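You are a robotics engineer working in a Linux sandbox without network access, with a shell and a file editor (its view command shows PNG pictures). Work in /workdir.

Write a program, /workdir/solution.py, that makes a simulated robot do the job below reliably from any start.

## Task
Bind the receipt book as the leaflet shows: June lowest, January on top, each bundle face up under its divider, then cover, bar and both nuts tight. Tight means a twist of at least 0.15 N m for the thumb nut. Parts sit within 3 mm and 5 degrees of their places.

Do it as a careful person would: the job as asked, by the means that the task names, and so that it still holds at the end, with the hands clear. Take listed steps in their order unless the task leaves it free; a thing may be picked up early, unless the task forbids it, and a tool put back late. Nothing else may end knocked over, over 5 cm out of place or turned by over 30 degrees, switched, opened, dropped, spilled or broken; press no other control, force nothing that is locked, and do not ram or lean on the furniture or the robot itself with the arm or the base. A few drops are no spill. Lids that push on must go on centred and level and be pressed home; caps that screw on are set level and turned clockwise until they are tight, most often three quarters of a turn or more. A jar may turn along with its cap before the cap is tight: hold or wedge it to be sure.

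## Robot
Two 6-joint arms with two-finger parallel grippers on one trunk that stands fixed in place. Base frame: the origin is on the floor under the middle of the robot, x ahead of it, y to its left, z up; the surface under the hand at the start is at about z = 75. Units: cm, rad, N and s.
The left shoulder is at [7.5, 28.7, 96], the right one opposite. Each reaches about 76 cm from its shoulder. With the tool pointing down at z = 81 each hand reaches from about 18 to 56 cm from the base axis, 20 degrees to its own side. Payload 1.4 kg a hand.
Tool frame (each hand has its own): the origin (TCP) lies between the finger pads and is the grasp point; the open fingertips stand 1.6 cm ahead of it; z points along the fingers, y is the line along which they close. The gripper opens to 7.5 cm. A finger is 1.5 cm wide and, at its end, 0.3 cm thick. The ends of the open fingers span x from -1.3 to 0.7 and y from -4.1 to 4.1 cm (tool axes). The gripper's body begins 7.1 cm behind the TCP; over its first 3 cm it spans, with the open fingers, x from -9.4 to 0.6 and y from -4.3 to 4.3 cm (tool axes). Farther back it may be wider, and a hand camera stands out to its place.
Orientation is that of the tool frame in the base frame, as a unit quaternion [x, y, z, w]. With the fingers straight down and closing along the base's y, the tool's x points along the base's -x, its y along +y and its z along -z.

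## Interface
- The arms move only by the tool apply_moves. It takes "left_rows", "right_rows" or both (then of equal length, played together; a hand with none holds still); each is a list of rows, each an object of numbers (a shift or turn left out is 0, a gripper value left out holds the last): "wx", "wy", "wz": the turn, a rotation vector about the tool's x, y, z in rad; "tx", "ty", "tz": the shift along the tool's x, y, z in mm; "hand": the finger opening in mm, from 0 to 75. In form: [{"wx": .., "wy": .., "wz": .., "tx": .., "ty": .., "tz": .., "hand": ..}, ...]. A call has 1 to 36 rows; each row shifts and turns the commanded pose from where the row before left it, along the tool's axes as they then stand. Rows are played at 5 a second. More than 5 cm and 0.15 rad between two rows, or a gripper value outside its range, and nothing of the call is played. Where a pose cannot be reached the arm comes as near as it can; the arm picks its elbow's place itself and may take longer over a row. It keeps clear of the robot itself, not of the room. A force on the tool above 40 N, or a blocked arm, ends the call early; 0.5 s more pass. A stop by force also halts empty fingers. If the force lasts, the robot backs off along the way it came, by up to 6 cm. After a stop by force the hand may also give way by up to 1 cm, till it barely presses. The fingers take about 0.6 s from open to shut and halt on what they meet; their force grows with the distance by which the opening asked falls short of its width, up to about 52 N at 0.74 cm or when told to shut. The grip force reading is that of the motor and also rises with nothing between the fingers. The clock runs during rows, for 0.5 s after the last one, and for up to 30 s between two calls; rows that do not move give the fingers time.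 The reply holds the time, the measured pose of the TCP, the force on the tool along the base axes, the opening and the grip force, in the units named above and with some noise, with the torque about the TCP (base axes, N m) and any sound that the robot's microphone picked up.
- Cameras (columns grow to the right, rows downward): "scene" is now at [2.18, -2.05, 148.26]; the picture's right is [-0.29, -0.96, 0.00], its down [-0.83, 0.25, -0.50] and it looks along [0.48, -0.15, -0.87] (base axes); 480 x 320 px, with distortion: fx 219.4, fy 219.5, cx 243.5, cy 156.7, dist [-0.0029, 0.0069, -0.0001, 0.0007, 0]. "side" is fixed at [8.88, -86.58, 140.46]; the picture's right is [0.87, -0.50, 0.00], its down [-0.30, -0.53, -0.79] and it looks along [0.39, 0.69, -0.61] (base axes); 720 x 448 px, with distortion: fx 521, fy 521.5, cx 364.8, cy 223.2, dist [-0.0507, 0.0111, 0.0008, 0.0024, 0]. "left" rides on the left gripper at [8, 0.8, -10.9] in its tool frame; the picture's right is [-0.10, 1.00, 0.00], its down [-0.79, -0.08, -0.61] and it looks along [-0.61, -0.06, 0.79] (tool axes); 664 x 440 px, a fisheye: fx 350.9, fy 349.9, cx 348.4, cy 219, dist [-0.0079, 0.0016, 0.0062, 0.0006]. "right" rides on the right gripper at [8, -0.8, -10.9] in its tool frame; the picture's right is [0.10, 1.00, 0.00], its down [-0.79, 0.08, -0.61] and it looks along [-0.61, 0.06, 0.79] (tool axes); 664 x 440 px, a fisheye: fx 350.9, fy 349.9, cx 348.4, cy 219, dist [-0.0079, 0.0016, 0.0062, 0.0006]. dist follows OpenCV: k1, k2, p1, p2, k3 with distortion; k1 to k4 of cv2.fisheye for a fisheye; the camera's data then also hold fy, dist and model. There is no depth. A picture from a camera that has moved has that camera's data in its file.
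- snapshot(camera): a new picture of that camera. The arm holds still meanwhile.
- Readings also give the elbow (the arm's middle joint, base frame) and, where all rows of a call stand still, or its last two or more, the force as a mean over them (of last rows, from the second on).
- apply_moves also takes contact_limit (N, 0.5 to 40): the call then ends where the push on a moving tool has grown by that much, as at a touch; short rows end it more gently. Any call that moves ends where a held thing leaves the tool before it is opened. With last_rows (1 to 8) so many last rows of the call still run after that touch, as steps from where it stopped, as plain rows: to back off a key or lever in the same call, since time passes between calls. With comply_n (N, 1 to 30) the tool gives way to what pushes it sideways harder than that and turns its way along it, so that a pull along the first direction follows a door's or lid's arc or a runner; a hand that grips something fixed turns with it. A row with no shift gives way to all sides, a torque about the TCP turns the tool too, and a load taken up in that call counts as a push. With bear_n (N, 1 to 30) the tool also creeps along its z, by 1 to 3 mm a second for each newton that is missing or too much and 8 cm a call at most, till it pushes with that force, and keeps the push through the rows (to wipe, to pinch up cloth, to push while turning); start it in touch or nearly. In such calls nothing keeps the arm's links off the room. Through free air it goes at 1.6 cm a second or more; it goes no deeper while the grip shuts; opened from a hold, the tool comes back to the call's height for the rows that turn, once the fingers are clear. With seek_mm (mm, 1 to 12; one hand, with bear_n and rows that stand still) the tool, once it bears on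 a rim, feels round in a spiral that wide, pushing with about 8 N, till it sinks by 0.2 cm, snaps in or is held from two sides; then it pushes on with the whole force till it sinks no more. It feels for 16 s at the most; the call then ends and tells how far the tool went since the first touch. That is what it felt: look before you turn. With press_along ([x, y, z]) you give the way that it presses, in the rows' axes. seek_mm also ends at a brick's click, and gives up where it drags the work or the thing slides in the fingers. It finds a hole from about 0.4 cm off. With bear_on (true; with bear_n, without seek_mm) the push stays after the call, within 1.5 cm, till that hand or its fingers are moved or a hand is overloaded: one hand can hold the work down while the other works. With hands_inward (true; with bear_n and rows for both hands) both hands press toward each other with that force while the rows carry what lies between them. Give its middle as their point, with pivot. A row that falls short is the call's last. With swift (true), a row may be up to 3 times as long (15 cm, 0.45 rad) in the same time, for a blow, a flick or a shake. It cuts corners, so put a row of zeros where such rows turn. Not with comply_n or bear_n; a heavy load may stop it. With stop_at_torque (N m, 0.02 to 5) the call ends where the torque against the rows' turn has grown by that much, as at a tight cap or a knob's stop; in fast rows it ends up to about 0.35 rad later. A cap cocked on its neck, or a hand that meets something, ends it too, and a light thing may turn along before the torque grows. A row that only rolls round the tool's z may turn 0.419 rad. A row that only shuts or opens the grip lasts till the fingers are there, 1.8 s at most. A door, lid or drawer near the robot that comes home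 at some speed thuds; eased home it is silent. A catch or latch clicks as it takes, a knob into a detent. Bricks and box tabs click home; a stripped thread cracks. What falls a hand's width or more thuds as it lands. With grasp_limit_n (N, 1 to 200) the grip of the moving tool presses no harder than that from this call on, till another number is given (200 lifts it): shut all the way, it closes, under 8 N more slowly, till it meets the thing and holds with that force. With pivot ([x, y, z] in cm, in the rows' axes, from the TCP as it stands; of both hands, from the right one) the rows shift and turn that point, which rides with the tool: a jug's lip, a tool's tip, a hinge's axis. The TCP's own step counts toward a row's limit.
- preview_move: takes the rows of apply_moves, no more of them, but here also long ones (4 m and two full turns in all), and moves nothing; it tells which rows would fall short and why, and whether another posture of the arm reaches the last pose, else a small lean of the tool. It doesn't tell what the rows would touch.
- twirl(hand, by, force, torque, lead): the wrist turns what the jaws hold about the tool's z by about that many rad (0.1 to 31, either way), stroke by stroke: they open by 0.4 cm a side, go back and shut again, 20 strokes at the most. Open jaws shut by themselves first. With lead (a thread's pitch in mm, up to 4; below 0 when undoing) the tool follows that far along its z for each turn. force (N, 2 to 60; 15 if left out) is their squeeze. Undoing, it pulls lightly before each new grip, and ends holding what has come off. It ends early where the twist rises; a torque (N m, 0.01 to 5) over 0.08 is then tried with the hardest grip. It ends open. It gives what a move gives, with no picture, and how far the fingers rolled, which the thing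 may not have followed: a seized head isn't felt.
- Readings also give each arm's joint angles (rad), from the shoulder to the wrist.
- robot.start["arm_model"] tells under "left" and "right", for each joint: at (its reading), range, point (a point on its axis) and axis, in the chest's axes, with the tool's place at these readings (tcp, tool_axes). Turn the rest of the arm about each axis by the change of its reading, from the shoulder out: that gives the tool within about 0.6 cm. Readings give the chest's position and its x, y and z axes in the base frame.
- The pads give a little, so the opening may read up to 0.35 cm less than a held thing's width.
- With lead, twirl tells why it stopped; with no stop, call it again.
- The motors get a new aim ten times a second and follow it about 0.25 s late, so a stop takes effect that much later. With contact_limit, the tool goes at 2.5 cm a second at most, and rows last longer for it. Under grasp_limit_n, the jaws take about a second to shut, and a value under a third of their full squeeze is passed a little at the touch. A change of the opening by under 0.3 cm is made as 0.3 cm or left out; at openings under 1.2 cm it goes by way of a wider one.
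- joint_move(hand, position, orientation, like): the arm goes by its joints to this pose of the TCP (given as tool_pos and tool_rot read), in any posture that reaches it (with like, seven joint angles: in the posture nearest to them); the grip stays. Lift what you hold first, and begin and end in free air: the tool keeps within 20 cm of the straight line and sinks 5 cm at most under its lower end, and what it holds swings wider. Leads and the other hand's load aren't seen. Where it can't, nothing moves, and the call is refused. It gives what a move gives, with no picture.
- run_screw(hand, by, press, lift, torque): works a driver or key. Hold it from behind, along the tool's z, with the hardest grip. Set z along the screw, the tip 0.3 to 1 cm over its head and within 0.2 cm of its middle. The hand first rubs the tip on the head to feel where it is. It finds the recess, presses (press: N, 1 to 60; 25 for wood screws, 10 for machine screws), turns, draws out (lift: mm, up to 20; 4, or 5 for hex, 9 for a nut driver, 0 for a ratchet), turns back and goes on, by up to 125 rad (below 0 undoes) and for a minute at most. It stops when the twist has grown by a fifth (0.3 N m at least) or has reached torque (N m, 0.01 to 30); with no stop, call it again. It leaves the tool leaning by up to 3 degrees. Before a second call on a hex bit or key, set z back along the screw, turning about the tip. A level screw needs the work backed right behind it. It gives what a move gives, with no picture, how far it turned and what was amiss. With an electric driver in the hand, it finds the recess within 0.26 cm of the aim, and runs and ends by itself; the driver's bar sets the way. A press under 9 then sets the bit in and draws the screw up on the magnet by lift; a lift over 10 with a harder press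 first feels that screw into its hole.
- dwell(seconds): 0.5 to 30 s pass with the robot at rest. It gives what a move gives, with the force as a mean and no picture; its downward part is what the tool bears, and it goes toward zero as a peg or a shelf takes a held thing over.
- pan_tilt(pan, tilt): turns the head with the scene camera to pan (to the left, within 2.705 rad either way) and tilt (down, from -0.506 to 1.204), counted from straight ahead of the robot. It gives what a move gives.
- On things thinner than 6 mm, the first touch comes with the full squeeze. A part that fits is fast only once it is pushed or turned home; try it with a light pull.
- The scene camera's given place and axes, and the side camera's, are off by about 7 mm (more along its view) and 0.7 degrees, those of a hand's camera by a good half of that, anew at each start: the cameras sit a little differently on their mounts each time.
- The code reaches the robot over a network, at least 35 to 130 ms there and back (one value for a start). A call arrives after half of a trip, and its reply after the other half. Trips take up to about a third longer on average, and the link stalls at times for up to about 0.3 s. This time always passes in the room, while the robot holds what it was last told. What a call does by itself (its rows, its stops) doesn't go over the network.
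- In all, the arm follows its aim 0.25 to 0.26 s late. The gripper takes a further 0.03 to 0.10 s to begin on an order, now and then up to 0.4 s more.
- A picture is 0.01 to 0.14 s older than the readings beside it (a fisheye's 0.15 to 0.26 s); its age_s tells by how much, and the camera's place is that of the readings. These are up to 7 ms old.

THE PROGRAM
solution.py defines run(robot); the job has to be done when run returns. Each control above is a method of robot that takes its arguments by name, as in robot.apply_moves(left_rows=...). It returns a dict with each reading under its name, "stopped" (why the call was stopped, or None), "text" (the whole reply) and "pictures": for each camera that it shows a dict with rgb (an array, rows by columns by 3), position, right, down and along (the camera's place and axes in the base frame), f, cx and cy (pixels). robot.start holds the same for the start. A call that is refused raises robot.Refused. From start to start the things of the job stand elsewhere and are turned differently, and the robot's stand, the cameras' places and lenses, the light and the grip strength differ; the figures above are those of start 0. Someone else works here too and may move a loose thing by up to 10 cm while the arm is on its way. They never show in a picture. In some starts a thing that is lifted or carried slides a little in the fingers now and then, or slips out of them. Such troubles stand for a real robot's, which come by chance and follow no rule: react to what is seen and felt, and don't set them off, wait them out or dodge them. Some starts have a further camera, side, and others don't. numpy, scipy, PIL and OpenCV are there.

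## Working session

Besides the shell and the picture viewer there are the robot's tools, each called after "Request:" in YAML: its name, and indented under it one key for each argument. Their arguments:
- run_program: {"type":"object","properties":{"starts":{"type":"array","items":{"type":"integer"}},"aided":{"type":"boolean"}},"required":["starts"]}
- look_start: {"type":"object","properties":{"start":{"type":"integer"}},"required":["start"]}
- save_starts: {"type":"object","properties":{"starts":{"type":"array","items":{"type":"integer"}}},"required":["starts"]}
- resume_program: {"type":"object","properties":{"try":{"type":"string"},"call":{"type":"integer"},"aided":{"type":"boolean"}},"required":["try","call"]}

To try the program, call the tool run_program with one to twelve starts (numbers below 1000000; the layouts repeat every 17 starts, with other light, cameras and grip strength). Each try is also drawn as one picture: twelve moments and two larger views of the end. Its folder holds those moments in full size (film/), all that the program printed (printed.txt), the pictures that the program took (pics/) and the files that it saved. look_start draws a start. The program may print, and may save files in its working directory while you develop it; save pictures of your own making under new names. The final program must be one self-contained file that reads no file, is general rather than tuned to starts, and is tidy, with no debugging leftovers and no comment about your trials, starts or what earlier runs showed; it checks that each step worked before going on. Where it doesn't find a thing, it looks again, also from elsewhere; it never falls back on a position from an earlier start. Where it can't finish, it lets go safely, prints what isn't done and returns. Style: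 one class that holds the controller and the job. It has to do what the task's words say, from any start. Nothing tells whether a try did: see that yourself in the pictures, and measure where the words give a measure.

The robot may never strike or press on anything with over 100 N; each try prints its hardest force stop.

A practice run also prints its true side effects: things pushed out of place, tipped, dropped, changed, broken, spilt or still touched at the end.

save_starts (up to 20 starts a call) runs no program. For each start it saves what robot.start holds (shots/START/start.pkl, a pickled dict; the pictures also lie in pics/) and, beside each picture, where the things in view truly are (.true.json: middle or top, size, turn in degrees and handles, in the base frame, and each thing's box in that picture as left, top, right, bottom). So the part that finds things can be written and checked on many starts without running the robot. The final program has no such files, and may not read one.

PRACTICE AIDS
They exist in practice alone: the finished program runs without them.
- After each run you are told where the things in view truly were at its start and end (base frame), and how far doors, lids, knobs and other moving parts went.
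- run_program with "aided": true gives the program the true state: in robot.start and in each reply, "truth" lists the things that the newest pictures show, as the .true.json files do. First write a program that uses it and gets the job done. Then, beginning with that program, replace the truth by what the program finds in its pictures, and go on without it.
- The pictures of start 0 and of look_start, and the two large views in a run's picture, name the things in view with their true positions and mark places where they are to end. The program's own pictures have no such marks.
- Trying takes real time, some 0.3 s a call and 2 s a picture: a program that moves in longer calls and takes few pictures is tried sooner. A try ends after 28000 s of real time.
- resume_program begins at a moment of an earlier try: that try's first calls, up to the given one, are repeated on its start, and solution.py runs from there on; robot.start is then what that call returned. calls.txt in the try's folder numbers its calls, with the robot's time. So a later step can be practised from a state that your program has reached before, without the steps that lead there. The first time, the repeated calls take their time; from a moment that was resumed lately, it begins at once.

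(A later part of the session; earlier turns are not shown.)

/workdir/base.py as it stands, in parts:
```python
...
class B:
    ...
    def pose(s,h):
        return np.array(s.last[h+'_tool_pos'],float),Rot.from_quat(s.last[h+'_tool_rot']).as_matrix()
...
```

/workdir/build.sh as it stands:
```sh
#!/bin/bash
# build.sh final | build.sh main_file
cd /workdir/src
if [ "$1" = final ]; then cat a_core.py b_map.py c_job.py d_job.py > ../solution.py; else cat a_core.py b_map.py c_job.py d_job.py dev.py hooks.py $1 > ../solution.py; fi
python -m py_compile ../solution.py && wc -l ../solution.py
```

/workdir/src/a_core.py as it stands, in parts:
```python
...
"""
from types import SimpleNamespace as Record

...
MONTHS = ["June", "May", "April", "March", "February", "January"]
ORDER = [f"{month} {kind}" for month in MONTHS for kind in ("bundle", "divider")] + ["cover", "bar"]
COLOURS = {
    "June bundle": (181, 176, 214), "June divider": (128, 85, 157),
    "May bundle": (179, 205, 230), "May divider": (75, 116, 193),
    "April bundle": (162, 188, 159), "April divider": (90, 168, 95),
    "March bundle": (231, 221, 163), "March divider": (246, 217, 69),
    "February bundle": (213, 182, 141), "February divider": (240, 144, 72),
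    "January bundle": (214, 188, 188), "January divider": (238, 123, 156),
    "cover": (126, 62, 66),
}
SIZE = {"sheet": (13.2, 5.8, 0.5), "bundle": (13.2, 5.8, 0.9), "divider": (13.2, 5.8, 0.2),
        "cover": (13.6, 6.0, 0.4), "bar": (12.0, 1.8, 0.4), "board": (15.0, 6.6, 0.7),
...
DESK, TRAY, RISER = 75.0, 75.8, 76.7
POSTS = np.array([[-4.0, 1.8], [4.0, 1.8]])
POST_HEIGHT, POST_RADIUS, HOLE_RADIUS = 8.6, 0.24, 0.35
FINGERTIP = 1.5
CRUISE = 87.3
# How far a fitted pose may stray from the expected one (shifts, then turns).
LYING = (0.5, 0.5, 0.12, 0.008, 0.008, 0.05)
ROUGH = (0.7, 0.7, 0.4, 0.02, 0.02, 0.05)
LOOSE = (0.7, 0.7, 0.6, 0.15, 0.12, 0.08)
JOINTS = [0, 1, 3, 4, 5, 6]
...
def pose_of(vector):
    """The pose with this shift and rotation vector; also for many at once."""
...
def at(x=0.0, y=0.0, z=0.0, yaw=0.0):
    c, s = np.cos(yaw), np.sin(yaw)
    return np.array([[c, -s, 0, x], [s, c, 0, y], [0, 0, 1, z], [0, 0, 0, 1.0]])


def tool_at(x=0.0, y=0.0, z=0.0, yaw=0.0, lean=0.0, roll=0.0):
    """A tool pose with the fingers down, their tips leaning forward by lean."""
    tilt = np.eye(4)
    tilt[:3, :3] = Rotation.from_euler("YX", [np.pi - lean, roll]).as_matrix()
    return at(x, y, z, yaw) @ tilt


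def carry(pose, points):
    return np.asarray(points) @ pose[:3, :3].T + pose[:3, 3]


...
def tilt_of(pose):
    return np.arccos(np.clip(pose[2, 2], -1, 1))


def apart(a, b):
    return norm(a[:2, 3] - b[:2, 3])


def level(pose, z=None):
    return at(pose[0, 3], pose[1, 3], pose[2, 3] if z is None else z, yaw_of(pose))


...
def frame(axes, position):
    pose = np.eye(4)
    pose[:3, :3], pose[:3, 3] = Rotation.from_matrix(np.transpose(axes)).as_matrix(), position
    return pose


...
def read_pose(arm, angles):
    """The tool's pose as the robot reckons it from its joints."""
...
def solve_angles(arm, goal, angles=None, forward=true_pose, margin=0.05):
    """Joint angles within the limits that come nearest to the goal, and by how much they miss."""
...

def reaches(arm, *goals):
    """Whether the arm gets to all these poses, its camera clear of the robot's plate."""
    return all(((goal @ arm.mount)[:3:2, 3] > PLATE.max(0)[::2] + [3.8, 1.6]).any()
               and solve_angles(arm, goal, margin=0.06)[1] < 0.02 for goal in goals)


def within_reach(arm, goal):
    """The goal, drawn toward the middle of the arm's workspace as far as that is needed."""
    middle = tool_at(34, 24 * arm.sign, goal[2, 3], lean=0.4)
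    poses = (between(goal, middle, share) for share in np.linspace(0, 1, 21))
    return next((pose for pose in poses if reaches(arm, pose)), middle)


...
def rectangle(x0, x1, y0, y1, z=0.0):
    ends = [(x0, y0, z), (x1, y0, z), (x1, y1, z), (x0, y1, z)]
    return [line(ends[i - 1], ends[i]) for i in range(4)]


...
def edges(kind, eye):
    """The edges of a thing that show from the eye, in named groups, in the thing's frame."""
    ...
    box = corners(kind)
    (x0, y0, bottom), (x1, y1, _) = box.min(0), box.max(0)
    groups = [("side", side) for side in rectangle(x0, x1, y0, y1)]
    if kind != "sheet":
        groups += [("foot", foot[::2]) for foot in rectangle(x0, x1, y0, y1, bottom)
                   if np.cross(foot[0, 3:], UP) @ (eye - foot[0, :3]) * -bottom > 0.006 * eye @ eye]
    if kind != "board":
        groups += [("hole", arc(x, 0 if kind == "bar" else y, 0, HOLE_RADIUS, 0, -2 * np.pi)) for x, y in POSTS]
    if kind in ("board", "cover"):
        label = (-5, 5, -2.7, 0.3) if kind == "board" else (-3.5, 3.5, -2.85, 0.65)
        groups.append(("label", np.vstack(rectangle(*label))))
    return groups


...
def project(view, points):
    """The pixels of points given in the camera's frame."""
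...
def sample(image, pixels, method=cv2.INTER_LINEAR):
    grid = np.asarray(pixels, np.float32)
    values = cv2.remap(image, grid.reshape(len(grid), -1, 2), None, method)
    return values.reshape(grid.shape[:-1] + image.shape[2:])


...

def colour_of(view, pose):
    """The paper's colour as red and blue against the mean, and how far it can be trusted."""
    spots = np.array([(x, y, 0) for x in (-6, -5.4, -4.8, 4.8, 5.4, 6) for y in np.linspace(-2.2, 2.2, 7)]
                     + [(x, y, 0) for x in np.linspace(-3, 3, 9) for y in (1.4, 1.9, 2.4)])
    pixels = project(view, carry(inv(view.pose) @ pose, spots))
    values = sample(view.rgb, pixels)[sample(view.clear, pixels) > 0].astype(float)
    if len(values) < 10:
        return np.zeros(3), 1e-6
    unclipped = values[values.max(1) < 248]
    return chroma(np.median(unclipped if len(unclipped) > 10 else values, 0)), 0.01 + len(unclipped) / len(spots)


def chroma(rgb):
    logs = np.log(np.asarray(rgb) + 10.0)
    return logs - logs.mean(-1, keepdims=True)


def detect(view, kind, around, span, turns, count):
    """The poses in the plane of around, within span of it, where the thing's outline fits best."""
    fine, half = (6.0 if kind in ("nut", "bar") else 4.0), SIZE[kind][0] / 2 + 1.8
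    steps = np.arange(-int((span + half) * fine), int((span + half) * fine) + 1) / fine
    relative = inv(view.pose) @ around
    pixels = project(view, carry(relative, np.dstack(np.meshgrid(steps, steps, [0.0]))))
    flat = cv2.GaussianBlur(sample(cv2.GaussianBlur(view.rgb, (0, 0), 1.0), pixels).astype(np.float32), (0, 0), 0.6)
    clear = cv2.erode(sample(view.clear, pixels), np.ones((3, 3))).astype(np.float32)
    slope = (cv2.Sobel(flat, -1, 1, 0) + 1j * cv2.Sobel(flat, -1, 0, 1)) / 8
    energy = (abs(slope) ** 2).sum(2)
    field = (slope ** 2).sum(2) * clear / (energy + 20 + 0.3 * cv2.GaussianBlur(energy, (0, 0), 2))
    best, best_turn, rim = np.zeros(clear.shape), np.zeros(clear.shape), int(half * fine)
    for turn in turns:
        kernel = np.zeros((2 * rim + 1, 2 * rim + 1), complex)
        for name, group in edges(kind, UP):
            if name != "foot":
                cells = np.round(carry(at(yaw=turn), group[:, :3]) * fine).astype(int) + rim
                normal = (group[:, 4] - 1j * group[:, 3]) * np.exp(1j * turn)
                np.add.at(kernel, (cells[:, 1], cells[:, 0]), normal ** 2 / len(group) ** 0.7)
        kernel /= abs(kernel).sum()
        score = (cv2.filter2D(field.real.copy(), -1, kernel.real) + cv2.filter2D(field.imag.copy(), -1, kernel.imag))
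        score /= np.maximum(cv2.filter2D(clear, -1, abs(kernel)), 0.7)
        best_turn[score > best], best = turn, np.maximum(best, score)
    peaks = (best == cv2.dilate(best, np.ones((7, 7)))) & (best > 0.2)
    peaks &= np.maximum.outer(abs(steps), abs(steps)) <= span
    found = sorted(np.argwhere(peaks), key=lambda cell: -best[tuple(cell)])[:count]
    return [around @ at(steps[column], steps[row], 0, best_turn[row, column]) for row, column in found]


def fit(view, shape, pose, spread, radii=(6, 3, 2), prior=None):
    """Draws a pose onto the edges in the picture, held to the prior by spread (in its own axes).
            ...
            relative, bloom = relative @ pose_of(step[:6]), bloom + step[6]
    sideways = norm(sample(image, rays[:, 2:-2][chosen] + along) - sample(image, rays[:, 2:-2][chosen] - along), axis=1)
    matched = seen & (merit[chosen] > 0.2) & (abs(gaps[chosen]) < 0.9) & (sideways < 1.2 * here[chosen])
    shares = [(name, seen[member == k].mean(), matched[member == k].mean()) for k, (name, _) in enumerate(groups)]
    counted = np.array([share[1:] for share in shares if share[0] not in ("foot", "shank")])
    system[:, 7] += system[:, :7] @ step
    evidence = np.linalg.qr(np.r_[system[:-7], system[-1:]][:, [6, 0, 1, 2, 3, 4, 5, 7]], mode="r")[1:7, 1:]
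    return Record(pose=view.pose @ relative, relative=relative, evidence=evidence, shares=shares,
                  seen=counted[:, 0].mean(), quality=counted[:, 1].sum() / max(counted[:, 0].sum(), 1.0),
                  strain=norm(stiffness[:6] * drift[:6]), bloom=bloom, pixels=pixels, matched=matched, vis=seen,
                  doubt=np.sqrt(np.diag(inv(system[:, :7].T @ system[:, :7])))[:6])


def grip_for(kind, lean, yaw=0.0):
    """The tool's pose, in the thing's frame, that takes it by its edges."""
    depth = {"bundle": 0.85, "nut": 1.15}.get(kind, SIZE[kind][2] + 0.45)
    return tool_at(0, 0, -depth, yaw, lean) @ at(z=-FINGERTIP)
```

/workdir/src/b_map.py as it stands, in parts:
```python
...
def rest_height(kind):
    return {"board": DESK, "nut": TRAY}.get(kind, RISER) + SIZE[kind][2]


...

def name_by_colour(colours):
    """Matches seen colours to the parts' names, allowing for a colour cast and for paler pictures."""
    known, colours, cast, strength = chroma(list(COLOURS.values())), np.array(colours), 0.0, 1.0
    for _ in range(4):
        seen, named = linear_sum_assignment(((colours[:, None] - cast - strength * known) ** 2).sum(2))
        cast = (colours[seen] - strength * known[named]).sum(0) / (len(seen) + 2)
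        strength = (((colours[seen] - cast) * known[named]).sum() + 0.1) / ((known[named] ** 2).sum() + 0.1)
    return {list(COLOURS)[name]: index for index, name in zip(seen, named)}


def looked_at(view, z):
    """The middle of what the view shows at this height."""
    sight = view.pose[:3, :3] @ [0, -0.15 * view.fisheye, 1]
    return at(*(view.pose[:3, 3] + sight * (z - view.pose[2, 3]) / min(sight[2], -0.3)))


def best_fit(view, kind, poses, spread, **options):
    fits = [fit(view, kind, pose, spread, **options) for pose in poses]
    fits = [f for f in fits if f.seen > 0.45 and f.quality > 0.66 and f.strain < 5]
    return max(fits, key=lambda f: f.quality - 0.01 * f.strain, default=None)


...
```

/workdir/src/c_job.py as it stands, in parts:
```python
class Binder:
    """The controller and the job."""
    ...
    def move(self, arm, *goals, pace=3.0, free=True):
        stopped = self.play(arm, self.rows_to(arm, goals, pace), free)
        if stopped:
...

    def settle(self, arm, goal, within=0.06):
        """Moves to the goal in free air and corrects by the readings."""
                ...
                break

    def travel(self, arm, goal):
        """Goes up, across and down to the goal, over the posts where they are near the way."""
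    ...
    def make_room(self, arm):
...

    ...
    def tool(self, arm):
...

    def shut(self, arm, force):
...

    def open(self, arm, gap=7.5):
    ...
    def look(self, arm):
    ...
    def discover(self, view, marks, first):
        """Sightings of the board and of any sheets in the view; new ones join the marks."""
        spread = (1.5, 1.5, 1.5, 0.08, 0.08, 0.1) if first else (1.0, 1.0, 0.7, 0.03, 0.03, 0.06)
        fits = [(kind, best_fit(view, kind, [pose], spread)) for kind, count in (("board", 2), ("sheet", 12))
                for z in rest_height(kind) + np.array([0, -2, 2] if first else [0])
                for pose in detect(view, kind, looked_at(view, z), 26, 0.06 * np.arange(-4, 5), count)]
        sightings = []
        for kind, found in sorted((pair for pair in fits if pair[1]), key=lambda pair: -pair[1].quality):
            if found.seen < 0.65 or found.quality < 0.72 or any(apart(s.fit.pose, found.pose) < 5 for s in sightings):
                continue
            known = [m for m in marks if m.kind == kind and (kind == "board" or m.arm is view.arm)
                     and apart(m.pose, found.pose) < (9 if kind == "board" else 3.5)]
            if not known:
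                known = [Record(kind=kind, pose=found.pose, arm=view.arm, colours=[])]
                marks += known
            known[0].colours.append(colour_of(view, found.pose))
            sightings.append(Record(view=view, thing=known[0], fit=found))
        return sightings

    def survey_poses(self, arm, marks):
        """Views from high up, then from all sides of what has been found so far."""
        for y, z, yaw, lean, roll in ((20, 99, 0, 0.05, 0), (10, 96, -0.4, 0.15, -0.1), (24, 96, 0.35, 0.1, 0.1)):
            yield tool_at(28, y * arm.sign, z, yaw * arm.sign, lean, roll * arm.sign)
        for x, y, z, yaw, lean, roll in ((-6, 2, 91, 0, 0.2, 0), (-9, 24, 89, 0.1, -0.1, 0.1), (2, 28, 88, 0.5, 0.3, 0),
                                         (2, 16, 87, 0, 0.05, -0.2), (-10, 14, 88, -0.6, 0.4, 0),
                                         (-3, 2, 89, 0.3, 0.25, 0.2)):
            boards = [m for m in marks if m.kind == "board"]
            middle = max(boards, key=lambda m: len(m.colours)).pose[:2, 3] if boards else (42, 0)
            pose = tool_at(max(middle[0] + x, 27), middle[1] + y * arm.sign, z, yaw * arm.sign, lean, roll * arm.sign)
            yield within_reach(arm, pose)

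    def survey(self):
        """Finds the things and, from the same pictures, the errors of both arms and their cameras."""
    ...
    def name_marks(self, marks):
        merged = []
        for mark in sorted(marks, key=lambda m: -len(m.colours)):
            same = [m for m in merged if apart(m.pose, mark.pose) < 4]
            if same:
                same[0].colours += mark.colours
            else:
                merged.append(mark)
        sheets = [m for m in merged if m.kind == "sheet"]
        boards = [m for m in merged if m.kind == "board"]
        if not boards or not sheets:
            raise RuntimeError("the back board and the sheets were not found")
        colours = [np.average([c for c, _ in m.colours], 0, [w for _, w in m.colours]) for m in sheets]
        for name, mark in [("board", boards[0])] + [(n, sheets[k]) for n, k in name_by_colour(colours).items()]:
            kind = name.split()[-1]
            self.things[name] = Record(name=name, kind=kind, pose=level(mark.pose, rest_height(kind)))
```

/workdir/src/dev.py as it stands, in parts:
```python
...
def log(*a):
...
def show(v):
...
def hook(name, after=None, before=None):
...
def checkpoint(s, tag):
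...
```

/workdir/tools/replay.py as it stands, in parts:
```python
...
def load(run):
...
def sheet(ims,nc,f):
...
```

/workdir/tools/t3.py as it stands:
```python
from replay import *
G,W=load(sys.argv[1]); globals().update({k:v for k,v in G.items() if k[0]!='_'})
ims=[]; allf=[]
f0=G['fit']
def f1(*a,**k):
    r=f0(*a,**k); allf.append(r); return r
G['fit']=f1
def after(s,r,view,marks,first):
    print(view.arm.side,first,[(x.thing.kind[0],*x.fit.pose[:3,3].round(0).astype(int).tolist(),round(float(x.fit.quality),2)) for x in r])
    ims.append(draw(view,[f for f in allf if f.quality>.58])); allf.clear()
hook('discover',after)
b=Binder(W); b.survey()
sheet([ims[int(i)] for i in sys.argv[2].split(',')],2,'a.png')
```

View /workdir/v/a.png

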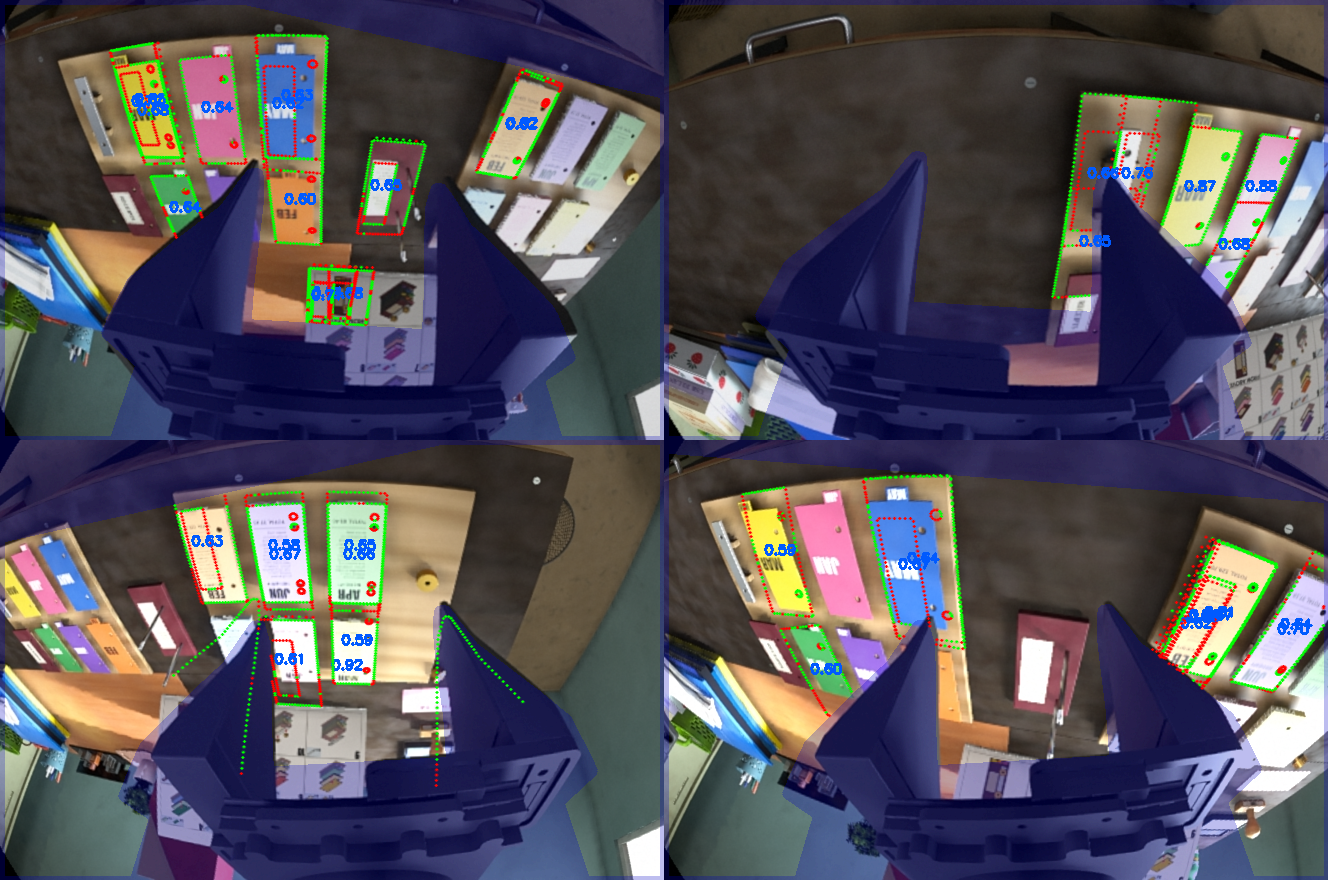

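```bash
cd /workdir; cat > tools/ed.py <<'E'
class Ed:
    def __init__(s,f): s.f='/workdir/src/'+f; s.s=open(s.f).read()
    def __call__(s,a,b):
        assert s.s.count(a)==1,(s.s.count(a),a); s.s=s.s.replace(a,b); open(s.f,'w').write(s.s)
    def span(s,a,b,new):
        assert s.s.count(a)==1,(s.s.count(a),a); i=s.s.index(a); j=s.s.index(b,i+1) if b else len(s.s); s.s=s.s[:i]+new+s.s[j:]; open(s.f,'w').write(s.s)
E
cd tools; python - <<'E'
from ed import Ed
a=Ed('a_core.py')
a('''    return [around @ at(steps[column], steps[row], 0, best_turn[row, column]) for row, column in found]''',
'''    return [Record(pose=around @ at(steps[column], steps[row], 0, best_turn[row, column]), score=best[row, column])
            for row, column in found]''')
a('''quality=counted[:, 1].sum() / max(counted[:, 0].sum(), 1.0),
''','''quality=counted[:, 1].sum() / max(counted[:, 0].sum(), 1.0),
                  worst=min([hit / shown for shown, hit in counted if shown > 0.4], default=0.0),
''')
b=Ed('b_map.py')
b.span('def best_fit',None,'''def upright(view):
    """The pose of a camera whose tilt is still unknown: the one from which the sheets look right."""
    trials = []
    for roll in 0.06 * np.arange(-2, 3):
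        for pitch in 0.04 * np.arange(-5, 6):
            trial = Record(**{**vars(view), "pose": pose_of([0, 0, 0, roll, pitch, 0]) @ view.pose})
            trial.pose[:3, 3] = view.pose[:3, 3]
            found = detect(trial, "sheet", looked_at(trial, rest_height("sheet")), 20, 0.07 * np.arange(-3, 4), 4)
            trials.append((sum(f.score for f in found), trial.pose))
    return max(trials, key=lambda trial: trial[0])[1]


def best_fit(view, kind, poses, spread, **options):
    fits = [fit(view, kind, pose, spread, **options) for pose in poses]
    fits = [f for f in fits if f.seen > 0.45 and f.quality > 0.66 and f.strain < 5]
    return max(fits, key=lambda f: f.quality - 0.01 * f.strain, default=None)


def locate(view, kind, pose, span=1.5, spread=LYING):
    """The thing's pose in the picture, if it lies about where it is expected."""
    turns = [0.0] if kind == "nut" else 0.05 * np.arange(-3, 4)
    return best_fit(view, kind, [found.pose for found in detect(view, kind, pose, span, turns, 3)], spread)
''')
c=Ed('c_job.py')
c.span('        spread = (1.5, 1.5','            known = [m for','''        if first:
            view.pose = upright(view)
        fits = [(kind, best_fit(view, kind, [found.pose], (1.0, 1.0, 1.0, 0.04, 0.04, 0.06)))
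                for kind, count in (("board", 3), ("sheet", 16))
                for found in detect(view, kind, looked_at(view, rest_height(kind)), 26, 0.06 * np.arange(-4, 5), count)]
        sightings = []
        for kind, found in sorted((pair for pair in fits if pair[1]), key=lambda pair: -pair[1].quality):
            if (found.seen < (0.85 if kind == "board" else 0.65) or found.quality < 0.75 or found.worst < 0.45
                    or any(apart(s.fit.pose, found.pose) < 5 for s in sightings)):
                continue
''')
c('''            pose = tool_at(max(middle[0] + x, 27), middle[1] + y * arm.sign, z, yaw * arm.sign, lean, roll * arm.sign)
            yield within_reach(arm, pose)''','''            ahead = max(0, 27 - middle[0] - x)
            yield within_reach(arm, tool_at(middle[0] + x + ahead, middle[1] + y * arm.sign, z,
                                            yaw * arm.sign, lean - ahead / 20, roll * arm.sign))''')
c('''((-6, 2, 91, 0, 0.2, 0), (-9, 24, 89, 0.1, -0.1, 0.1), (2, 28, 88, 0.5, 0.3, 0),
                                         (2, 16, 87, 0, 0.05, -0.2), (-10, 14, 88, -0.6, 0.4, 0),''','''((-6, 2, 91, 0, 0.2, 0), (-12, 26, 89, 0, -0.1, 0), (-2, 30, 88, 0.4, 0.25, 0.15),
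                                         (4, 16, 87, 0, 0.0, -0.15), (-14, 18, 88, -0.6, 0.35, 0),''')
E
sed -i 's/round(float(x.fit.quality),2))/int(100*x.fit.quality),int(100*x.fit.worst))/; s/print(view.arm.side,first,\(.*\))$/print(view.arm.side[0],str(\1).replace(" ","").replace("\x27",""))/' t3.py; time python t3.py 008_start0 0,4,9,13 | cut -c1-200;  for s in 2 7 13; do python t3.py 008_start$s 0,4,9,13 | tail -2| cut -c1-250; done
```

```text
r [(b,51,-13,75,94,81),(s,38,0,77,93,62),(s,39,-43,77,89,64),(s,39,-26,77,89,71),(s,39,-34,77,81,58)]
r [(s,55,0,78,94,85),(s,40,1,78,91,71),(s,41,-25,77,89,54),(s,40,9,78,84,68),(s,57,-25,77,84,58)]
r [(s,57,1,78,97,90),(s,57,-25,77,93,83),(s,41,-25,77,87,64),(s,41,-33,77,80,64)]
r [(s,56,-51,77,95,91),(s,56,-43,77,89,58),(s,40,-26,77,85,64),(s,40,-42,77,82,64),(s,40,-34,77,82,64)]
r [(s,40,-34,77,87,78),(s,40,-42,77,86,64)]
r [(b,60,-49,75,84,56)]
r [(s,57,-34,77,86,57)]
r [(s,40,-42,77,92,64),(s,56,-27,77,82,63),(s,57,-34,77,80,64)]
r [(s,40,-42,77,94,75),(s,40,-34,77,91,83),(s,41,-25,77,89,75),(s,57,-25,77,86,58),(s,57,-42,77,84,58)]
l [(s,41,18,77,97,85),(s,40,10,77,93,83),(s,57,16,77,92,78),(s,56,8,78,85,58)]
l [(s,43,10,77,100,100),(s,43,18,78,94,71),(s,59,16,78,93,83),(s,57,0,78,91,66),(s,41,2,78,86,64),(s,40,-24,76,85,66)]
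l [(s,42,18,77,100,100),(s,58,18,77,94,83),(s,41,10,77,88,66),(s,57,10,78,84,58)]
l [(s,58,9,77,92,71),(s,41,1,77,92,55),(b,54,-12,75,90,75),(s,42,10,77,90,56),(s,42,-41,76,87,66),(s,41,-25,76,87,58),(s,58,-25,76,78,58)]
l [(s,41,1,77,95,85),(s,41,10,77,91,65),(b,53,-12,75,88,68),(s,41,-25,77,86,71),(s,41,-33,77,84,58)]
l [(s,41,1,78,95,78),(s,57,0,78,86,66),(b,54,-12,76,86,51),(s,57,-25,77,81,50)]
l [(s,41,10,77,100,100),(s,41,1,78,98,92),(s,41,-25,77,82,58)]
l [(b,53,-13,76,89,67),(s,56,-25,77,76,50)]
l [(s,41,1,77,97,90),(s,41,-25,77,90,58),(b,53,-12,76,89,81),(s,41,-33,77,84,58)]
[56 64] left errors/spread [ 0.18  0.52 -0.89 -1.47  0.13  0.81 -0.88 -0.95 -0.19 -0.05 -0.59 -0.44 -1.42 -0.13 -0.5   1.16 -1.93 -0.92  0.43  0.2 ]
[56 64] right errors/spread [-0.05 -0.64 -0.27 -1.23  0.44  0.54 -0.74 -0.48  0.19  0.05  0.13 -0.45 -0.26 -0.04 -0.41  1.16  2.03 -1.97  0.57 -0.2 ]
[56 64] missing ['bar']
[56 64] gauge err 21.6,-5.1,-0.2mm -0.1,-0.2,-0.5deg wrong [('June divider', 'err -159.8,431.4,2.2mm 0.0,0.1,-3.0deg'), ('June bundle', 'err 177.5,-422.7,-2.1mm 0.1,0.2,2.7deg')]
[56 65] missing ['March divider', 'cover', 'bar']
[56 65] gauge err 7.8,7.3,-0.4mm -0.2,-0.1,1.0deg wrong [('June bundle', 'err 162.7,-1.4,1.2mm 0.2,0.1,-0.2deg'), ('January bundle', 'err -1.3,82.9,1.7mm 0.2,0.1,-0.2deg'), ('March bundle', 'err -158.0,-588.8,-1.2mm 0.2,0.1,-0.2deg')]
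[56 66] missing ['May bundle', 'May divider', 'March bundle', 'March divider', 'February divider', 'January divider', 'cover', 'bar']
[56 66] gauge err 2.8,-0.3,0.2mm -0.3,-0.0,-0.4deg wrong [('April bundle', 'err 161.6,-3.6,1.7mm 0.4,0.1,-0.1deg'), ('June bundle', 'err 161.7,-85.9,1.0mm 0.4,0.1,-0.2deg'), ('February bundle', 'err 164.6,-250.3,-2.7mm 0.4,0.0,-0.0deg')]
[56 64] missing ['cover', 'bar']
[56 64] gauge err 1.5,-1.5,-0.2mm -0.3,-0.1,-0.1deg wrong []
real	0m23.934s
user	0m23.186s
sys	0m0.712s
```

```bash
cd /workdir/tools; rm ../v/a.png; cat > t4.py <<'E'
from replay import *
G,W=load('008_start13'); globals().update({k:v for k,v in G.items() if k[0]!='_'})
b=Binder(W); b.survey(); ims=[]
for n,t in b.things.items():
    best=None
    for v in b.views:
        if apart(t.pose,looked_at(v,76))>18: continue
        f=locate(v,t.kind,t.pose)
        if f and f.seen>.7:
            d=norm(carry(f.relative,[5 if t.kind=='bundle' else 0,0,0]))
            if not best or d<best[0]: best=(d,v,f)
    if not best: continue
    _,v,f=best
    X,Y=np.meshgrid(np.arange(7,-8,-.05),np.arange(3,-3,-.05),indexing='ij')
    im=sample(v.rgb,project(v,carry(f.relative,np.dstack([X,Y,0*X]))),cv2.INTER_CUBIC)[...,::-1].copy(); im[::20,::20]=(0,0,255)
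    ims.append(cv2.resize(im,None,fx=1.4,fy=1.4))
sheet(ims,7,'a.png')
E
python t4.py >/dev/null
```

```text
(no output)
```

View /workdir/v/a.png

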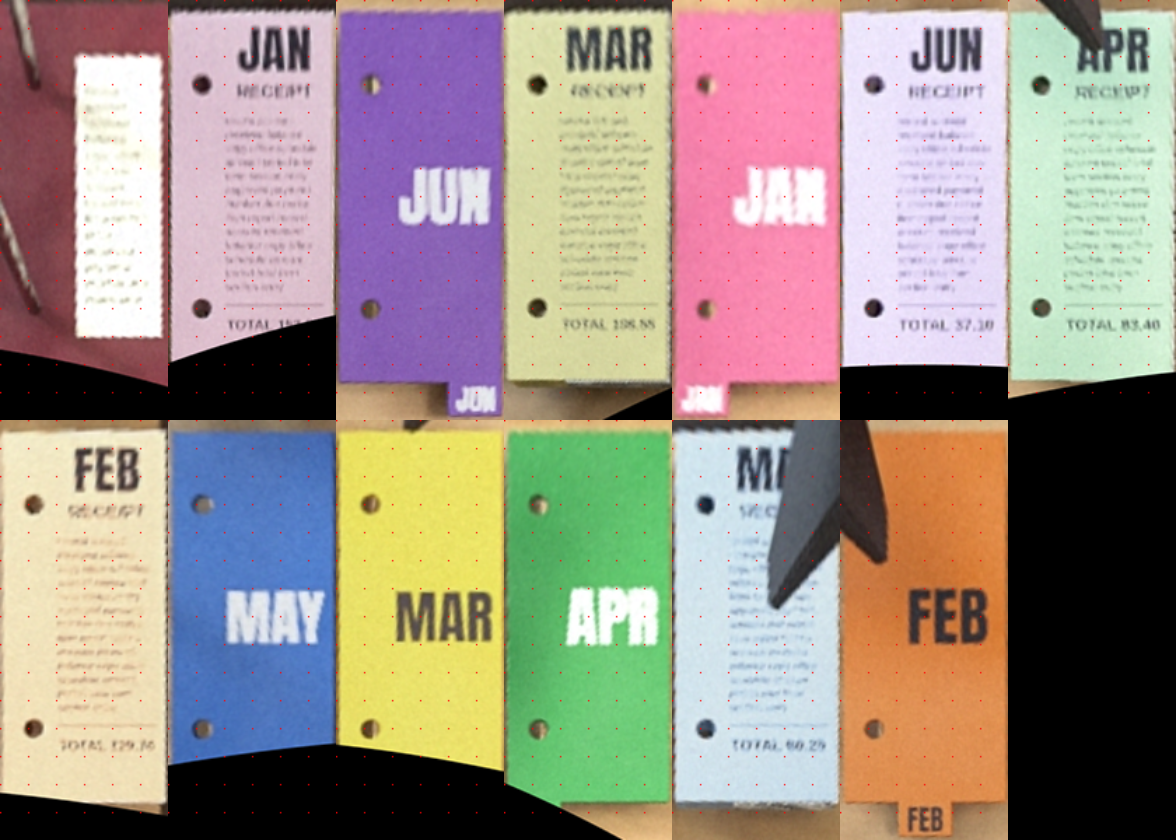

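```bash
cd /workdir/tools; python - <<'E'
from ed import Ed
a=Ed('a_core.py')
a('from types import','from functools import lru_cache\nfrom types import')
a('SIZE = {','''# The months' block letters: width against height, and strokes through points of a 5 by 9 grid.
LETTERS = {
    "A": (0.57, "08 20 48,16 36"), "B": (0.55, "04 34 42 41 30 00 08 38 47 45 34"),
    "E": (0.47, "40 00 08 48,04 44"), "F": (0.46, "40 00 08,04 44"), "J": (0.53, "40 47 38 18 07 05"),
    "M": (0.86, "08 00 10 28 30 40 48"), "N": (0.57, "08 00 48 40"), "P": (0.54, "08 00 30 41 43 34 04"),
    "R": (0.55, "08 00 30 41 43 34 04,34 45 48"), "U": (0.55, "00 07 18 38 47 40"), "Y": (0.52, "00 25 40,25 28"),
}
LABELS = {"board": (-5.0, 5.0, -2.7, 0.3), "cover": (-3.5, 3.5, -2.85, 0.65)}
SIZE = {''')
a('''    "cover": (126, 62, 66),
''','''    "cover": (126, 62, 66), "board": (126, 62, 66), "bar": (200, 195, 187),
''')
a('''    if kind in ("board", "cover"):
        label = (-5, 5, -2.7, 0.3) if kind == "board" else (-3.5, 3.5, -2.85, 0.65)
        groups.append(("label", np.vstack(rectangle(*label))))
    return groups
''','''    if kind in LABELS:
        groups.append(("label", np.vstack(rectangle(*LABELS[kind]))))
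    return groups


@lru_cache(None)
def print_on(name):
    """Spots on a part's face, and how bright its print makes them."""
    if name in LABELS:
        x, y = np.mgrid[-6.3:6.4:0.3, -2.6:2.7:0.3].reshape(2, -1)
        x0, x1, y0, y1 = LABELS[name]
        return np.c_[x, y, 0 * x], 1.0 * ((x0 < x) & (x < x1) & (y0 < y) & (y < y1))
    month, kind = name.split()
    letters, ink = [LETTERS[letter] for letter in month[:3].upper()], np.zeros((140, 240), np.float32)
    total = sum(width for width, _ in letters)
    left = 1.2 - total / 2
    for width, strokes in letters:
        for stroke in strokes.split(","):
            path = np.array([[int(digit) for digit in point] for point in stroke.split()])
            path = path * [(width - 0.26) / 4, 0.105] + [left + 0.13, 0.28]
            cv2.polylines(ink, [np.int32(100 * path)], False, 1.0, 19)
        left += width
    middle, height = (5.25, 1.56) if kind == "bundle" else (0.0, min(1.9, 3.5 / total))
    down, right = np.mgrid[3:140:7, 1:240:7].reshape(2, -1)
    spots = np.c_[middle + height * (70 - down) / 100, -0.8 + height * (120 - right) / 100, 0 * down]
    white = kind == "divider" and month not in ("February", "March")
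    return spots, cv2.GaussianBlur(ink, (0, 0), 5)[down, right] * (1 if white else -1)
''')
a.span('def colour_of','def chroma','''def values_at(view, pose, spots):
    pixels = project(view, carry(inv(view.pose) @ pose, spots))
    return sample(view.rgb, pixels).astype(float), sample(view.clear, pixels) > 0


def likeness(view, pose, name):
    """How well a face shows this part's print (up to 1; 0 if hidden), less a little for a wrong colour."""
    spots, bright = print_on(name)
    values, seen = values_at(view, pose, spots)
    grey, bright = values[seen].mean(1), bright[seen]
    printed = np.cov(grey, bright)[0, 1] / (bright.std() * np.hypot(grey.std(), 2) + 1e-6) if seen.mean() > 0.6 else 0.0
    margin = [(x, y, 0) for x in (-6, -5, -3, -2, -1, 0, 1, 2, 3, 5, 6) for y in (1.4, 1.9, 2.4)]
    values, seen = values_at(view, pose, margin)
    if not seen.any():
        return printed
    colour, known = chroma(np.median(values[seen], 0)), chroma(COLOURS[name])
    paleness = np.clip(colour @ known / (known @ known), 0.4, 1.5)
    return printed - 2.0 * norm(colour - paleness * known)


''')
b=Ed('b_map.py')
b.span('def name_by_colour','def looked_at','')
c=Ed('c_job.py')
c('''            known = [m for m in marks if''','''            looks = np.array([likeness(view, found.pose, name) for name in (["board"] if kind == "board" else FACES)])
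            if looks.max() < (0.45 if kind == "board" else 0.1):
                continue
            known = [m for m in marks if''')
c('arm=view.arm, colours=[])','arm=view.arm, looks=[])')
c('known[0].colours.append(colour_of(view, found.pose))','known[0].looks.append(looks)')
c('key=lambda m: len(m.colours)','key=lambda m: len(m.looks)')
c('key=lambda m: -len(m.colours)','key=lambda m: -len(m.looks)')
c('same[0].colours += mark.colours','same[0].looks += mark.looks')
c.span('        colours = [np.average','            kind = name.split','''        looks = np.array([np.average(m.looks, 0, np.max(m.looks, 1) ** 6) for m in sheets])
        pairs = [(FACES[n], sheets[k]) for k, n in zip(*linear_sum_assignment(-looks)) if looks[k, n] > 0.3]
        self.looks = looks
        for name, mark in [("board", boards[0])] + pairs:
''')
a('''ORDER = [f"{month} {kind}" for month in MONTHS for kind in ("bundle", "divider")] + ["cover", "bar"]''','''FACES = [f"{month} {kind}" for month in MONTHS for kind in ("bundle", "divider")] + ["cover"]
ORDER = FACES + ["bar"]''')
E
cat > t5.py <<'E'
from replay import *
for run in sys.argv[1:]:
    G,W=load(run); b=G['Binder'](W); G['log']=lambda *a:print(*a) if a[0] in('missing','gauge') else 0
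    b.survey(); L=b.looks
    print(run,' '.join('%s%s:%d/%d'%(G['FACES'][l.argmax()][:3],G['FACES'][l.argmax()].split()[-1][0],100*l.max(),100*np.sort(l)[-2]) for l in L))
E
python t5.py 008_start{0,2,7,13} | cut -c1-300
```

```text
missing ['cover', 'bar']
gauge err 21.9,-4.4,-0.3mm -0.0,-0.1,-0.5deg wrong []
008_start0 Junb:91/62 Mayd:77/-49 Febb:90/41 Mard:80/-19 Jand:65/23 Febd:78/2 Aprb:86/44 Janb:77/71 Mayb:76/55 Aprd:65/-32 Jund:42/24 Marb:64/55
missing ['June bundle', 'cover', 'bar']
gauge err 8.2,7.6,-0.5mm -0.2,-0.1,1.0deg wrong []
008_start2 Jund:88/23 Janb:87/68 Marb:83/27 Aprd:75/-49 Mayb:88/56 Febd:88/-6 Mayd:83/-33 Jand:81/39 Mard:76/5 Febb:81/44 Aprb:72/47
missing ['June bundle', 'May divider', 'April bundle', 'March divider', 'February bundle', 'January divider', 'cover', 'bar']
gauge err 2.7,0.3,-0.4mm -0.3,0.0,-0.4deg wrong []
008_start7 Jund:65/-2 Janb:79/77 Aprd:69/-43 Marb:72/53 Febd:76/9 Mayb:74/55
missing ['cover', 'bar']
gauge err 1.7,-1.5,-0.1mm -0.3,-0.1,-0.1deg wrong []
008_start13 Jund:79/3 Janb:82/76 Jand:80/20 Junb:92/66 Aprb:80/46 Febb:88/44 Marb:80/33 Mayd:87/-39 Mard:78/-8 Aprd:79/-44 Febd:84/-7 Mayb:84/51
```

```bash
cd /workdir/tools; python - <<'E'
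from ed import Ed
a=Ed('a_core.py')
a.span('def reaches','def within_reach','''def reaches(arm, *goals):
    """Whether the arm gets to all these poses with its camera clear of the robot's plate and its own foot."""
    for goal in goals:
        angles, miss = solve_angles(arm, goal, margin=0.06)
        for camera, room in ((read_pose(arm, angles) @ arm.mount, 0.0), (goal @ arm.mount, 0.7)):
            over_plate = camera[0, 3] + room < 19.3 and camera[2, 3] + room < 86.9
            if miss > 0.02 or over_plate or apart(camera, arm.base) + room < 10:
                return False
    return True


''')
a('CRUISE = 87.3\n','CRUISE = 87.3\nLEANS = np.radians([12, 8, 16, 4, 20, 0, -5, 24, -10, 28, 32])\n')
a('LOOSE = (','HELD = (0.6, 0.25, 0.35, 0.05, 0.1, 0.04)\nLOOSE = (')
a.span('def grip_for',None,'''def grip_for(kind, lean, yaw=0.0):
    """The tool's pose, in the thing's frame, that takes it by its edges."""
    depth = {"bundle": 0.8, "nut": 1.1}.get(kind, SIZE[kind][2] + 0.4)
    return tool_at(0, 0, -depth, yaw, lean) @ at(z=-FINGERTIP)


def on_posts(kind, underside):
    """A part's pose in the book's frame with its holes round the posts."""
    return at(0, POSTS[0, 1] if kind == "bar" else 0, underside + SIZE[kind][2])


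def clear_of_posts(tool):
    """Whether the gripper's body stays above the posts' tips; the tool is given in the book's frame."""
    tips = carry(inv(tool), np.c_[POSTS, [POST_HEIGHT] * 2])
    return ((tips[:, 0] > 1.4) | (tips[:, 2] > -5.9)).all()
''')
E
cat > ../src/d_job.py <<'E'

    def recognise(self, view, thing, found):
        """Whether what was found is this very thing, and face up."""
        if not found or thing.name not in FACES + ["board"]:
            return bool(found)
        rivals = [name for name in FACES + ["board"] if name not in [t.name for t in self.stack[:-1]]]
        own = likeness(view, found.pose, thing.name)
        return own > 0.2 and own > max(likeness(view, found.pose, name) for name in rivals) - 0.1

    def sweep(self, view, thing):
        """Looks through a whole view for the thing, however it is turned and whatever it lies on."""
        turns = {"nut": [0.0], "bar": 0.05 * np.arange(-31, 32)}.get(thing.kind, 0.07 * np.arange(-45, 45))
        others = [t for t in self.things.values() if t is not thing and t.pose is not None]
        best = None
        for under in [DESK] if thing.kind == "board" else (DESK + 0.3, RISER, RISER + 1.2):
            around = looked_at(view, under + SIZE[thing.kind][2])
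            for guess in detect(view, thing.kind, around, 20, turns, 12):
                found = best_fit(view, thing.kind, [guess.pose], ROUGH if thing.kind == "nut" else LOOSE, radii=(9, 5, 3, 2))
                if (found and found.seen > 0.7 and found.worst > 0.4 and found.quality > (best.quality if best else 0.75)
                        and not any(t.kind == thing.kind and norm((t.pose - found.pose)[:3, 3]) < 0.8 for t in others)
                        and self.recognise(view, thing, found)):
                    best = found
        return best

    def search(self, thing):
        """Looks for a thing where it last was, then over the whole desk."""
        x, y = self.things["board"].pose[:2, 3]
        places = [(x + dx, y + side * dy) for side in ((1, -1) if thing.kind in ("nut", "bundle") else (-1, 1))
                  for dy in (34, 14) for dx in (-11, 6)] + [(x - 14, y), (x + 6, y), (x - 4, y + 48), (x - 4, y - 48)]
        if thing.pose is not None:
            last = thing.pose[:2, 3]
            places = [last] + sorted(places, key=lambda place: norm(place - last))
        for x, y in places:
            arm = self.arms[int(y < 0)]
            self.make_room(arm)
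            self.travel(arm, within_reach(arm, tool_at(max(x - 2, 27), y, 89, lean=min(0.05, (x - 29) / 25))))
            found = self.sweep(self.look(arm), thing)
            if found:
                thing.pose = found.pose
                return
        raise LookupError(f"the {thing.name} was not found")

    # ------------------------------------------------------------ taking and putting

    def stack_height(self):
        return sum(SIZE[thing.kind][2] for thing in self.stack)

    def ways_to_carry(self, kind, source, target, leans=LEANS):
        """The arms and grips that can take a thing at the source and bring it to the target."""
        for lean in leans:
            for arm in sorted(self.arms, key=lambda arm: apart(arm.base, source)):
                for yaw in (0, np.pi):
                    grip = grip_for(kind, lean, yaw)
                    if reaches(arm, target @ grip, source @ grip, at(z=3) @ source @ grip):
                        yield arm, grip

    def plans(self, thing):
        """Ways to move the thing on: straight to the book, or else to a spot from which that works."""
        book, kind = self.things["board"].pose, thing.kind
        hover = book @ on_posts(kind, POST_HEIGHT + 1.0)
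        for arm, grip in self.ways_to_carry(kind, thing.pose, hover, LEANS[:-2]):
            yield arm, grip, None
        spots = self.free_spots + [book @ at(-16, y, -SIZE["board"][2]) for y in (0, 2, -2) if kind == "bundle"]
        others = [t.pose for t in self.things.values() if t.pose is not None]
        for spot in (spot @ at(z=SIZE[kind][2]) for spot in spots):
            crowded = any((abs(carry(inv(spot), pose[:3, 3])[:2]) < [14, 7.5]).all() for pose in others)
            if not crowded and any(self.ways_to_carry(kind, spot, hover, LEANS[:6])):
                for arm, grip in self.ways_to_carry(kind, thing.pose, spot):
                    yield arm, grip, spot
        for arm, grip in self.ways_to_carry(kind, thing.pose, hover, LEANS[-2:]):
            yield arm, grip, None

    def inspect(self, arm, thing, grip):
        """Looks at the thing from just above its grip; tells whether it lies where it was expected."""
        goal = at(z=5.0) @ thing.pose @ grip
        hidden = max(0.0, 18.0 - (goal @ arm.mount)[0, 3])
        self.make_room(arm)
        for shift in (at(hidden), at(hidden + 2, 2, 3)):
            self.travel(arm, within_reach(arm, shift @ goal @ pose_of([0, 0, 0, 0, 0.04 * hidden, 0])))
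            self.open(arm)
            view = self.look(arm)
            found = locate(view, thing.kind, thing.pose, spread=ROUGH if tilt_of(thing.pose) < 0.01 else LOOSE)
            if self.recognise(view, thing, found):
                thing.pose = level(found.pose) if tilt_of(found.pose) < 0.04 else found.pose
                return True
        return False

    def pick(self, arm, thing, grip):
        goal = thing.pose @ grip
        self.move(arm, at(z=2.0) @ goal, pace=1.5)
        self.settle(arm, at(z=1.2) @ goal, 0.1)
        self.move(arm, goal, pace=0.5, free=False)
        self.shut(arm, GRIP_FORCE[thing.kind])
        arm.holds, arm.grip = thing, grip
        if abs(arm.gap - SIZE[thing.kind][1]) > 0.6:
            raise RuntimeError(f"the fingers missed the {thing.name}")
        self.move(arm, at(z=4.0) @ goal, pace=1.0)

    def look_at_held(self, arm):
        """Measures how the thing sits in the fingers."""
        view, thing = self.look(arm), arm.holds
        for pitch in (0, 0.12, -0.12, 0.25, -0.25, 0.4, -0.4):
            expected = self.tool(arm) @ pose_of([0, 0, 0, 0, pitch, 0]) @ inv(arm.grip)
            found = locate(view, thing.kind, expected, 2.0, HELD)
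            if found and found.worst > 0.3:
                thing.pose, arm.grip = found.pose, inv(found.pose) @ self.tool(arm)
                return view
        raise RuntimeError(f"the {thing.name} does not sit right in the fingers")

    def put_down(self, arm, spot):
        thing = arm.holds
        self.travel(arm, at(z=2.5) @ spot @ arm.grip)
        self.look_at_held(arm)
        self.settle(arm, at(z=1.0) @ spot @ arm.grip, 0.1)
        self.move(arm, spot @ arm.grip, pace=0.5, free=False)
        self.open(arm)
        thing.pose = spot
        self.move(arm, at(z=4.0) @ spot @ arm.grip, pace=1.5)

    # ------------------------------------------------------------ the book

    def fit_posts(self, view, book, above, spread):
        """The book's pose by what shows of the posts above the given height."""
        groups = [(name, group[group[:, 2] > above]) for name, group in edges("posts", carry(inv(book), view.pose[:3, 3]))]
        shape = [(name, group) for name, group in groups if len(group)]
        fits = [fit(view, shape, book @ at(x, y), spread, (3, 2), book) for x in (-0.1, 0.1) for y in (-0.12, 0, 0.12)]
        return max(fits, key=lambda f: f.quality + f.matched.mean() - 0.03 * f.strain)

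    def see_book(self, arm, view):
        """Measures the book by its top part and the posts; tells whether both are as expected."""
        board, height = self.things["board"], self.stack_height()
        top = self.stack[-1] if self.stack else board
        seat = on_posts(top.kind, height - SIZE[top.kind][2])
        found = locate(view, top.kind, board.pose @ seat, 2.0, ROUGH)
        if not found or abs((found.pose - board.pose @ seat)[2, 3]) > 0.35 or tilt_of(found.pose) > 0.04:
            return False
        posts = self.fit_posts(view, level(found.pose) @ inv(seat), height + 0.1, (0.1, 0.1, 0.06, 0.002, 0.002, 0.02))
        self.dbg = found, posts
        if posts.quality < 0.35:
            return False
        board.pose, self.book_seen_by = posts.pose, arm
        return True

    def look_at_book(self, arm, grip):
        board = self.things["board"]
        self.make_room(arm)
        for shift in (at(), at(-2, 0, 3), at(-1, -2, 3)):
            height = max(POST_HEIGHT + 1.5, self.stack_height() + 4.5)
            self.travel(arm, within_reach(arm, shift @ board.pose @ at(z=height) @ grip))
            self.open(arm)
            if self.see_book(arm, self.look(arm)):
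                return
        raise RuntimeError("the book is not as it was left")

    def thread(self, arm):
        """Brings the held part's holes over the posts and a little way down them."""
        thing, book = arm.holds, self.things["board"].pose

        def over_tips(height):
            return book @ on_posts(thing.kind, POST_HEIGHT + height) @ arm.grip

        self.travel(arm, over_tips(1.2))
        for _ in range(3):
            self.look_at_held(arm)
            self.settle(arm, over_tips(0.6), 0.1)
            self.settle(arm, over_tips(0.25), 0.05)
            self.move(arm, over_tips(-0.4), pace=0.15, free=False)
            self.move(arm, over_tips(-min(1.6, POST_HEIGHT - self.stack_height() - 0.5)), pace=0.4, free=False)
            view = self.look_at_held(arm)
            under = carry(inv(book) @ thing.pose @ inv(on_posts(thing.kind, 0)), np.c_[POSTS, [0, 0]])
            posts = self.fit_posts(view, book, under[:, 2].max() + SIZE[thing.kind][2], (0.15, 0.15, 0.1, 0.002, 0.002, 0.02))
            self.dbg = under, posts
            log('   holes', (under - np.c_[POSTS, [POST_HEIGHT] * 2]).ravel(), 'posts q %.2f' % posts.quality, show(inv(book) @ posts.pose))
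            if under[:, 2].max() < POST_HEIGHT - 0.65:
                return
            self.move(arm, over_tips(1.0), pace=1.0)
        raise RuntimeError(f"the {thing.name} did not go onto the posts")

    def lay_on_stack(self, arm):
        thing, book = arm.holds, self.things["board"].pose
        tips = carry(arm.grip, [(x, y, FINGERTIP) for x in (-0.5, 0.6) for y in (-arm.gap / 2, arm.gap / 2)])
        under = self.stack_height() + max(0.05, 0.1 - tips[:, 2].min() - SIZE[thing.kind][2])
        while not clear_of_posts(on_posts(thing.kind, under) @ arm.grip):
            under += 0.1
        goal = book @ on_posts(thing.kind, under) @ arm.grip
        if (self.tool(arm) - goal)[2, 3] > 1.5:
            self.move(arm, at(z=0.7) @ goal, pace=0.6)
        self.move(arm, goal, pace=0.4, free=False)
        self.open(arm, SIZE[thing.kind][1] + 1.4)
        self.stack.append(thing)
        self.move(arm, at(z=max(2.0, POST_HEIGHT + 0.8 - under)) @ goal, pace=1.5)
        self.look_at_book(arm, arm.grip)

    def add(self, name):
        """Puts the next part onto the book."""
        thing = self.things.setdefault(name, Record(name=name, kind=name.split()[-1], pose=None))
        if thing.pose is None:
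            self.search(thing)
        for attempt in range(4):
            arm, grip, spot = next(self.plans(thing))
            log('==', name, arm.side, 'lean %.0f' % np.degrees(np.arcsin(grip[0, 2])), 'relay' if spot is not None else '')
            if spot is None and self.book_seen_by is not arm:
                self.look_at_book(arm, grip)
            if not self.inspect(arm, thing, grip):
                self.search(thing)
                continue
            source = thing.pose @ at(z=-SIZE[thing.kind][2])
            self.pick(arm, thing, grip)
            if abs(source[2, 3] - RISER) < 0.3 and all(apart(source, free) > 3 for free in self.free_spots):
                self.free_spots.append(source)
            if spot is not None:
                self.put_down(arm, spot)
                continue
            self.thread(arm)
            self.lay_on_stack(arm)
            return
        raise RuntimeError('gave up')
E
sed -i 's/^CRUISE = 87.3/CRUISE = 87.3\nGRIP_FORCE = {"bundle": 14, "divider": 7, "cover": 14, "bar": 20, "nut": 15}/' ../src/a_core.py
cat > ../src/hooks.py <<'E'
def _book(s, r, arm, view):
    if r:
        f, p = s.dbg; log('   book', arm.side, 'top q %.2f w %.2f posts q %.2f w %.2f' % (f.quality, f.worst, p.quality, p.worst), 'top-in-book', show(inv(p.pose) @ f.pose), '|', show(p.pose))
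    else: log('   book NOT SEEN')
hook('see_book', _book)
hook('inspect', lambda s, r, arm, t, g: log('   inspect', r, show(inv(s.was) @ t.pose)), lambda s, arm, t, g: setattr(s, 'was', t.pose))
hook('shut', lambda s, r, arm, f: log('   shut', arm.gap, W.last[arm.side + '_grasp_force']))
hook('pick', None, lambda s, arm, t, g: setattr(s, 'g0', g))
hook('look_at_held', lambda s, r, arm: log('   held', show(s.g0 @ inv(arm.grip)), 'gap', arm.gap))
hook('search', lambda s, r, t: log('   searched', t.name, show(t.pose)))
hook('add', None, lambda s, n: checkpoint(s, n))
def _settle(s, r, arm, goal, within=0.06):
    if within < 0.07: log('   settled in', W.n - s.n0, show(inv(goal) @ s.tool(arm)))
hook('settle', _settle, lambda s, *a, **k: setattr(s, 'n0', W.n))
E
cat > ../src/m_stack.py <<'E'
def main(W):
    b = Binder(W); b.survey()
    for n in ORDER: b.add(n)
    checkpoint(b, 'nuts')
E
cd ..; ./build.sh m_stack.py
```

```text
1038 ../solution.py
```

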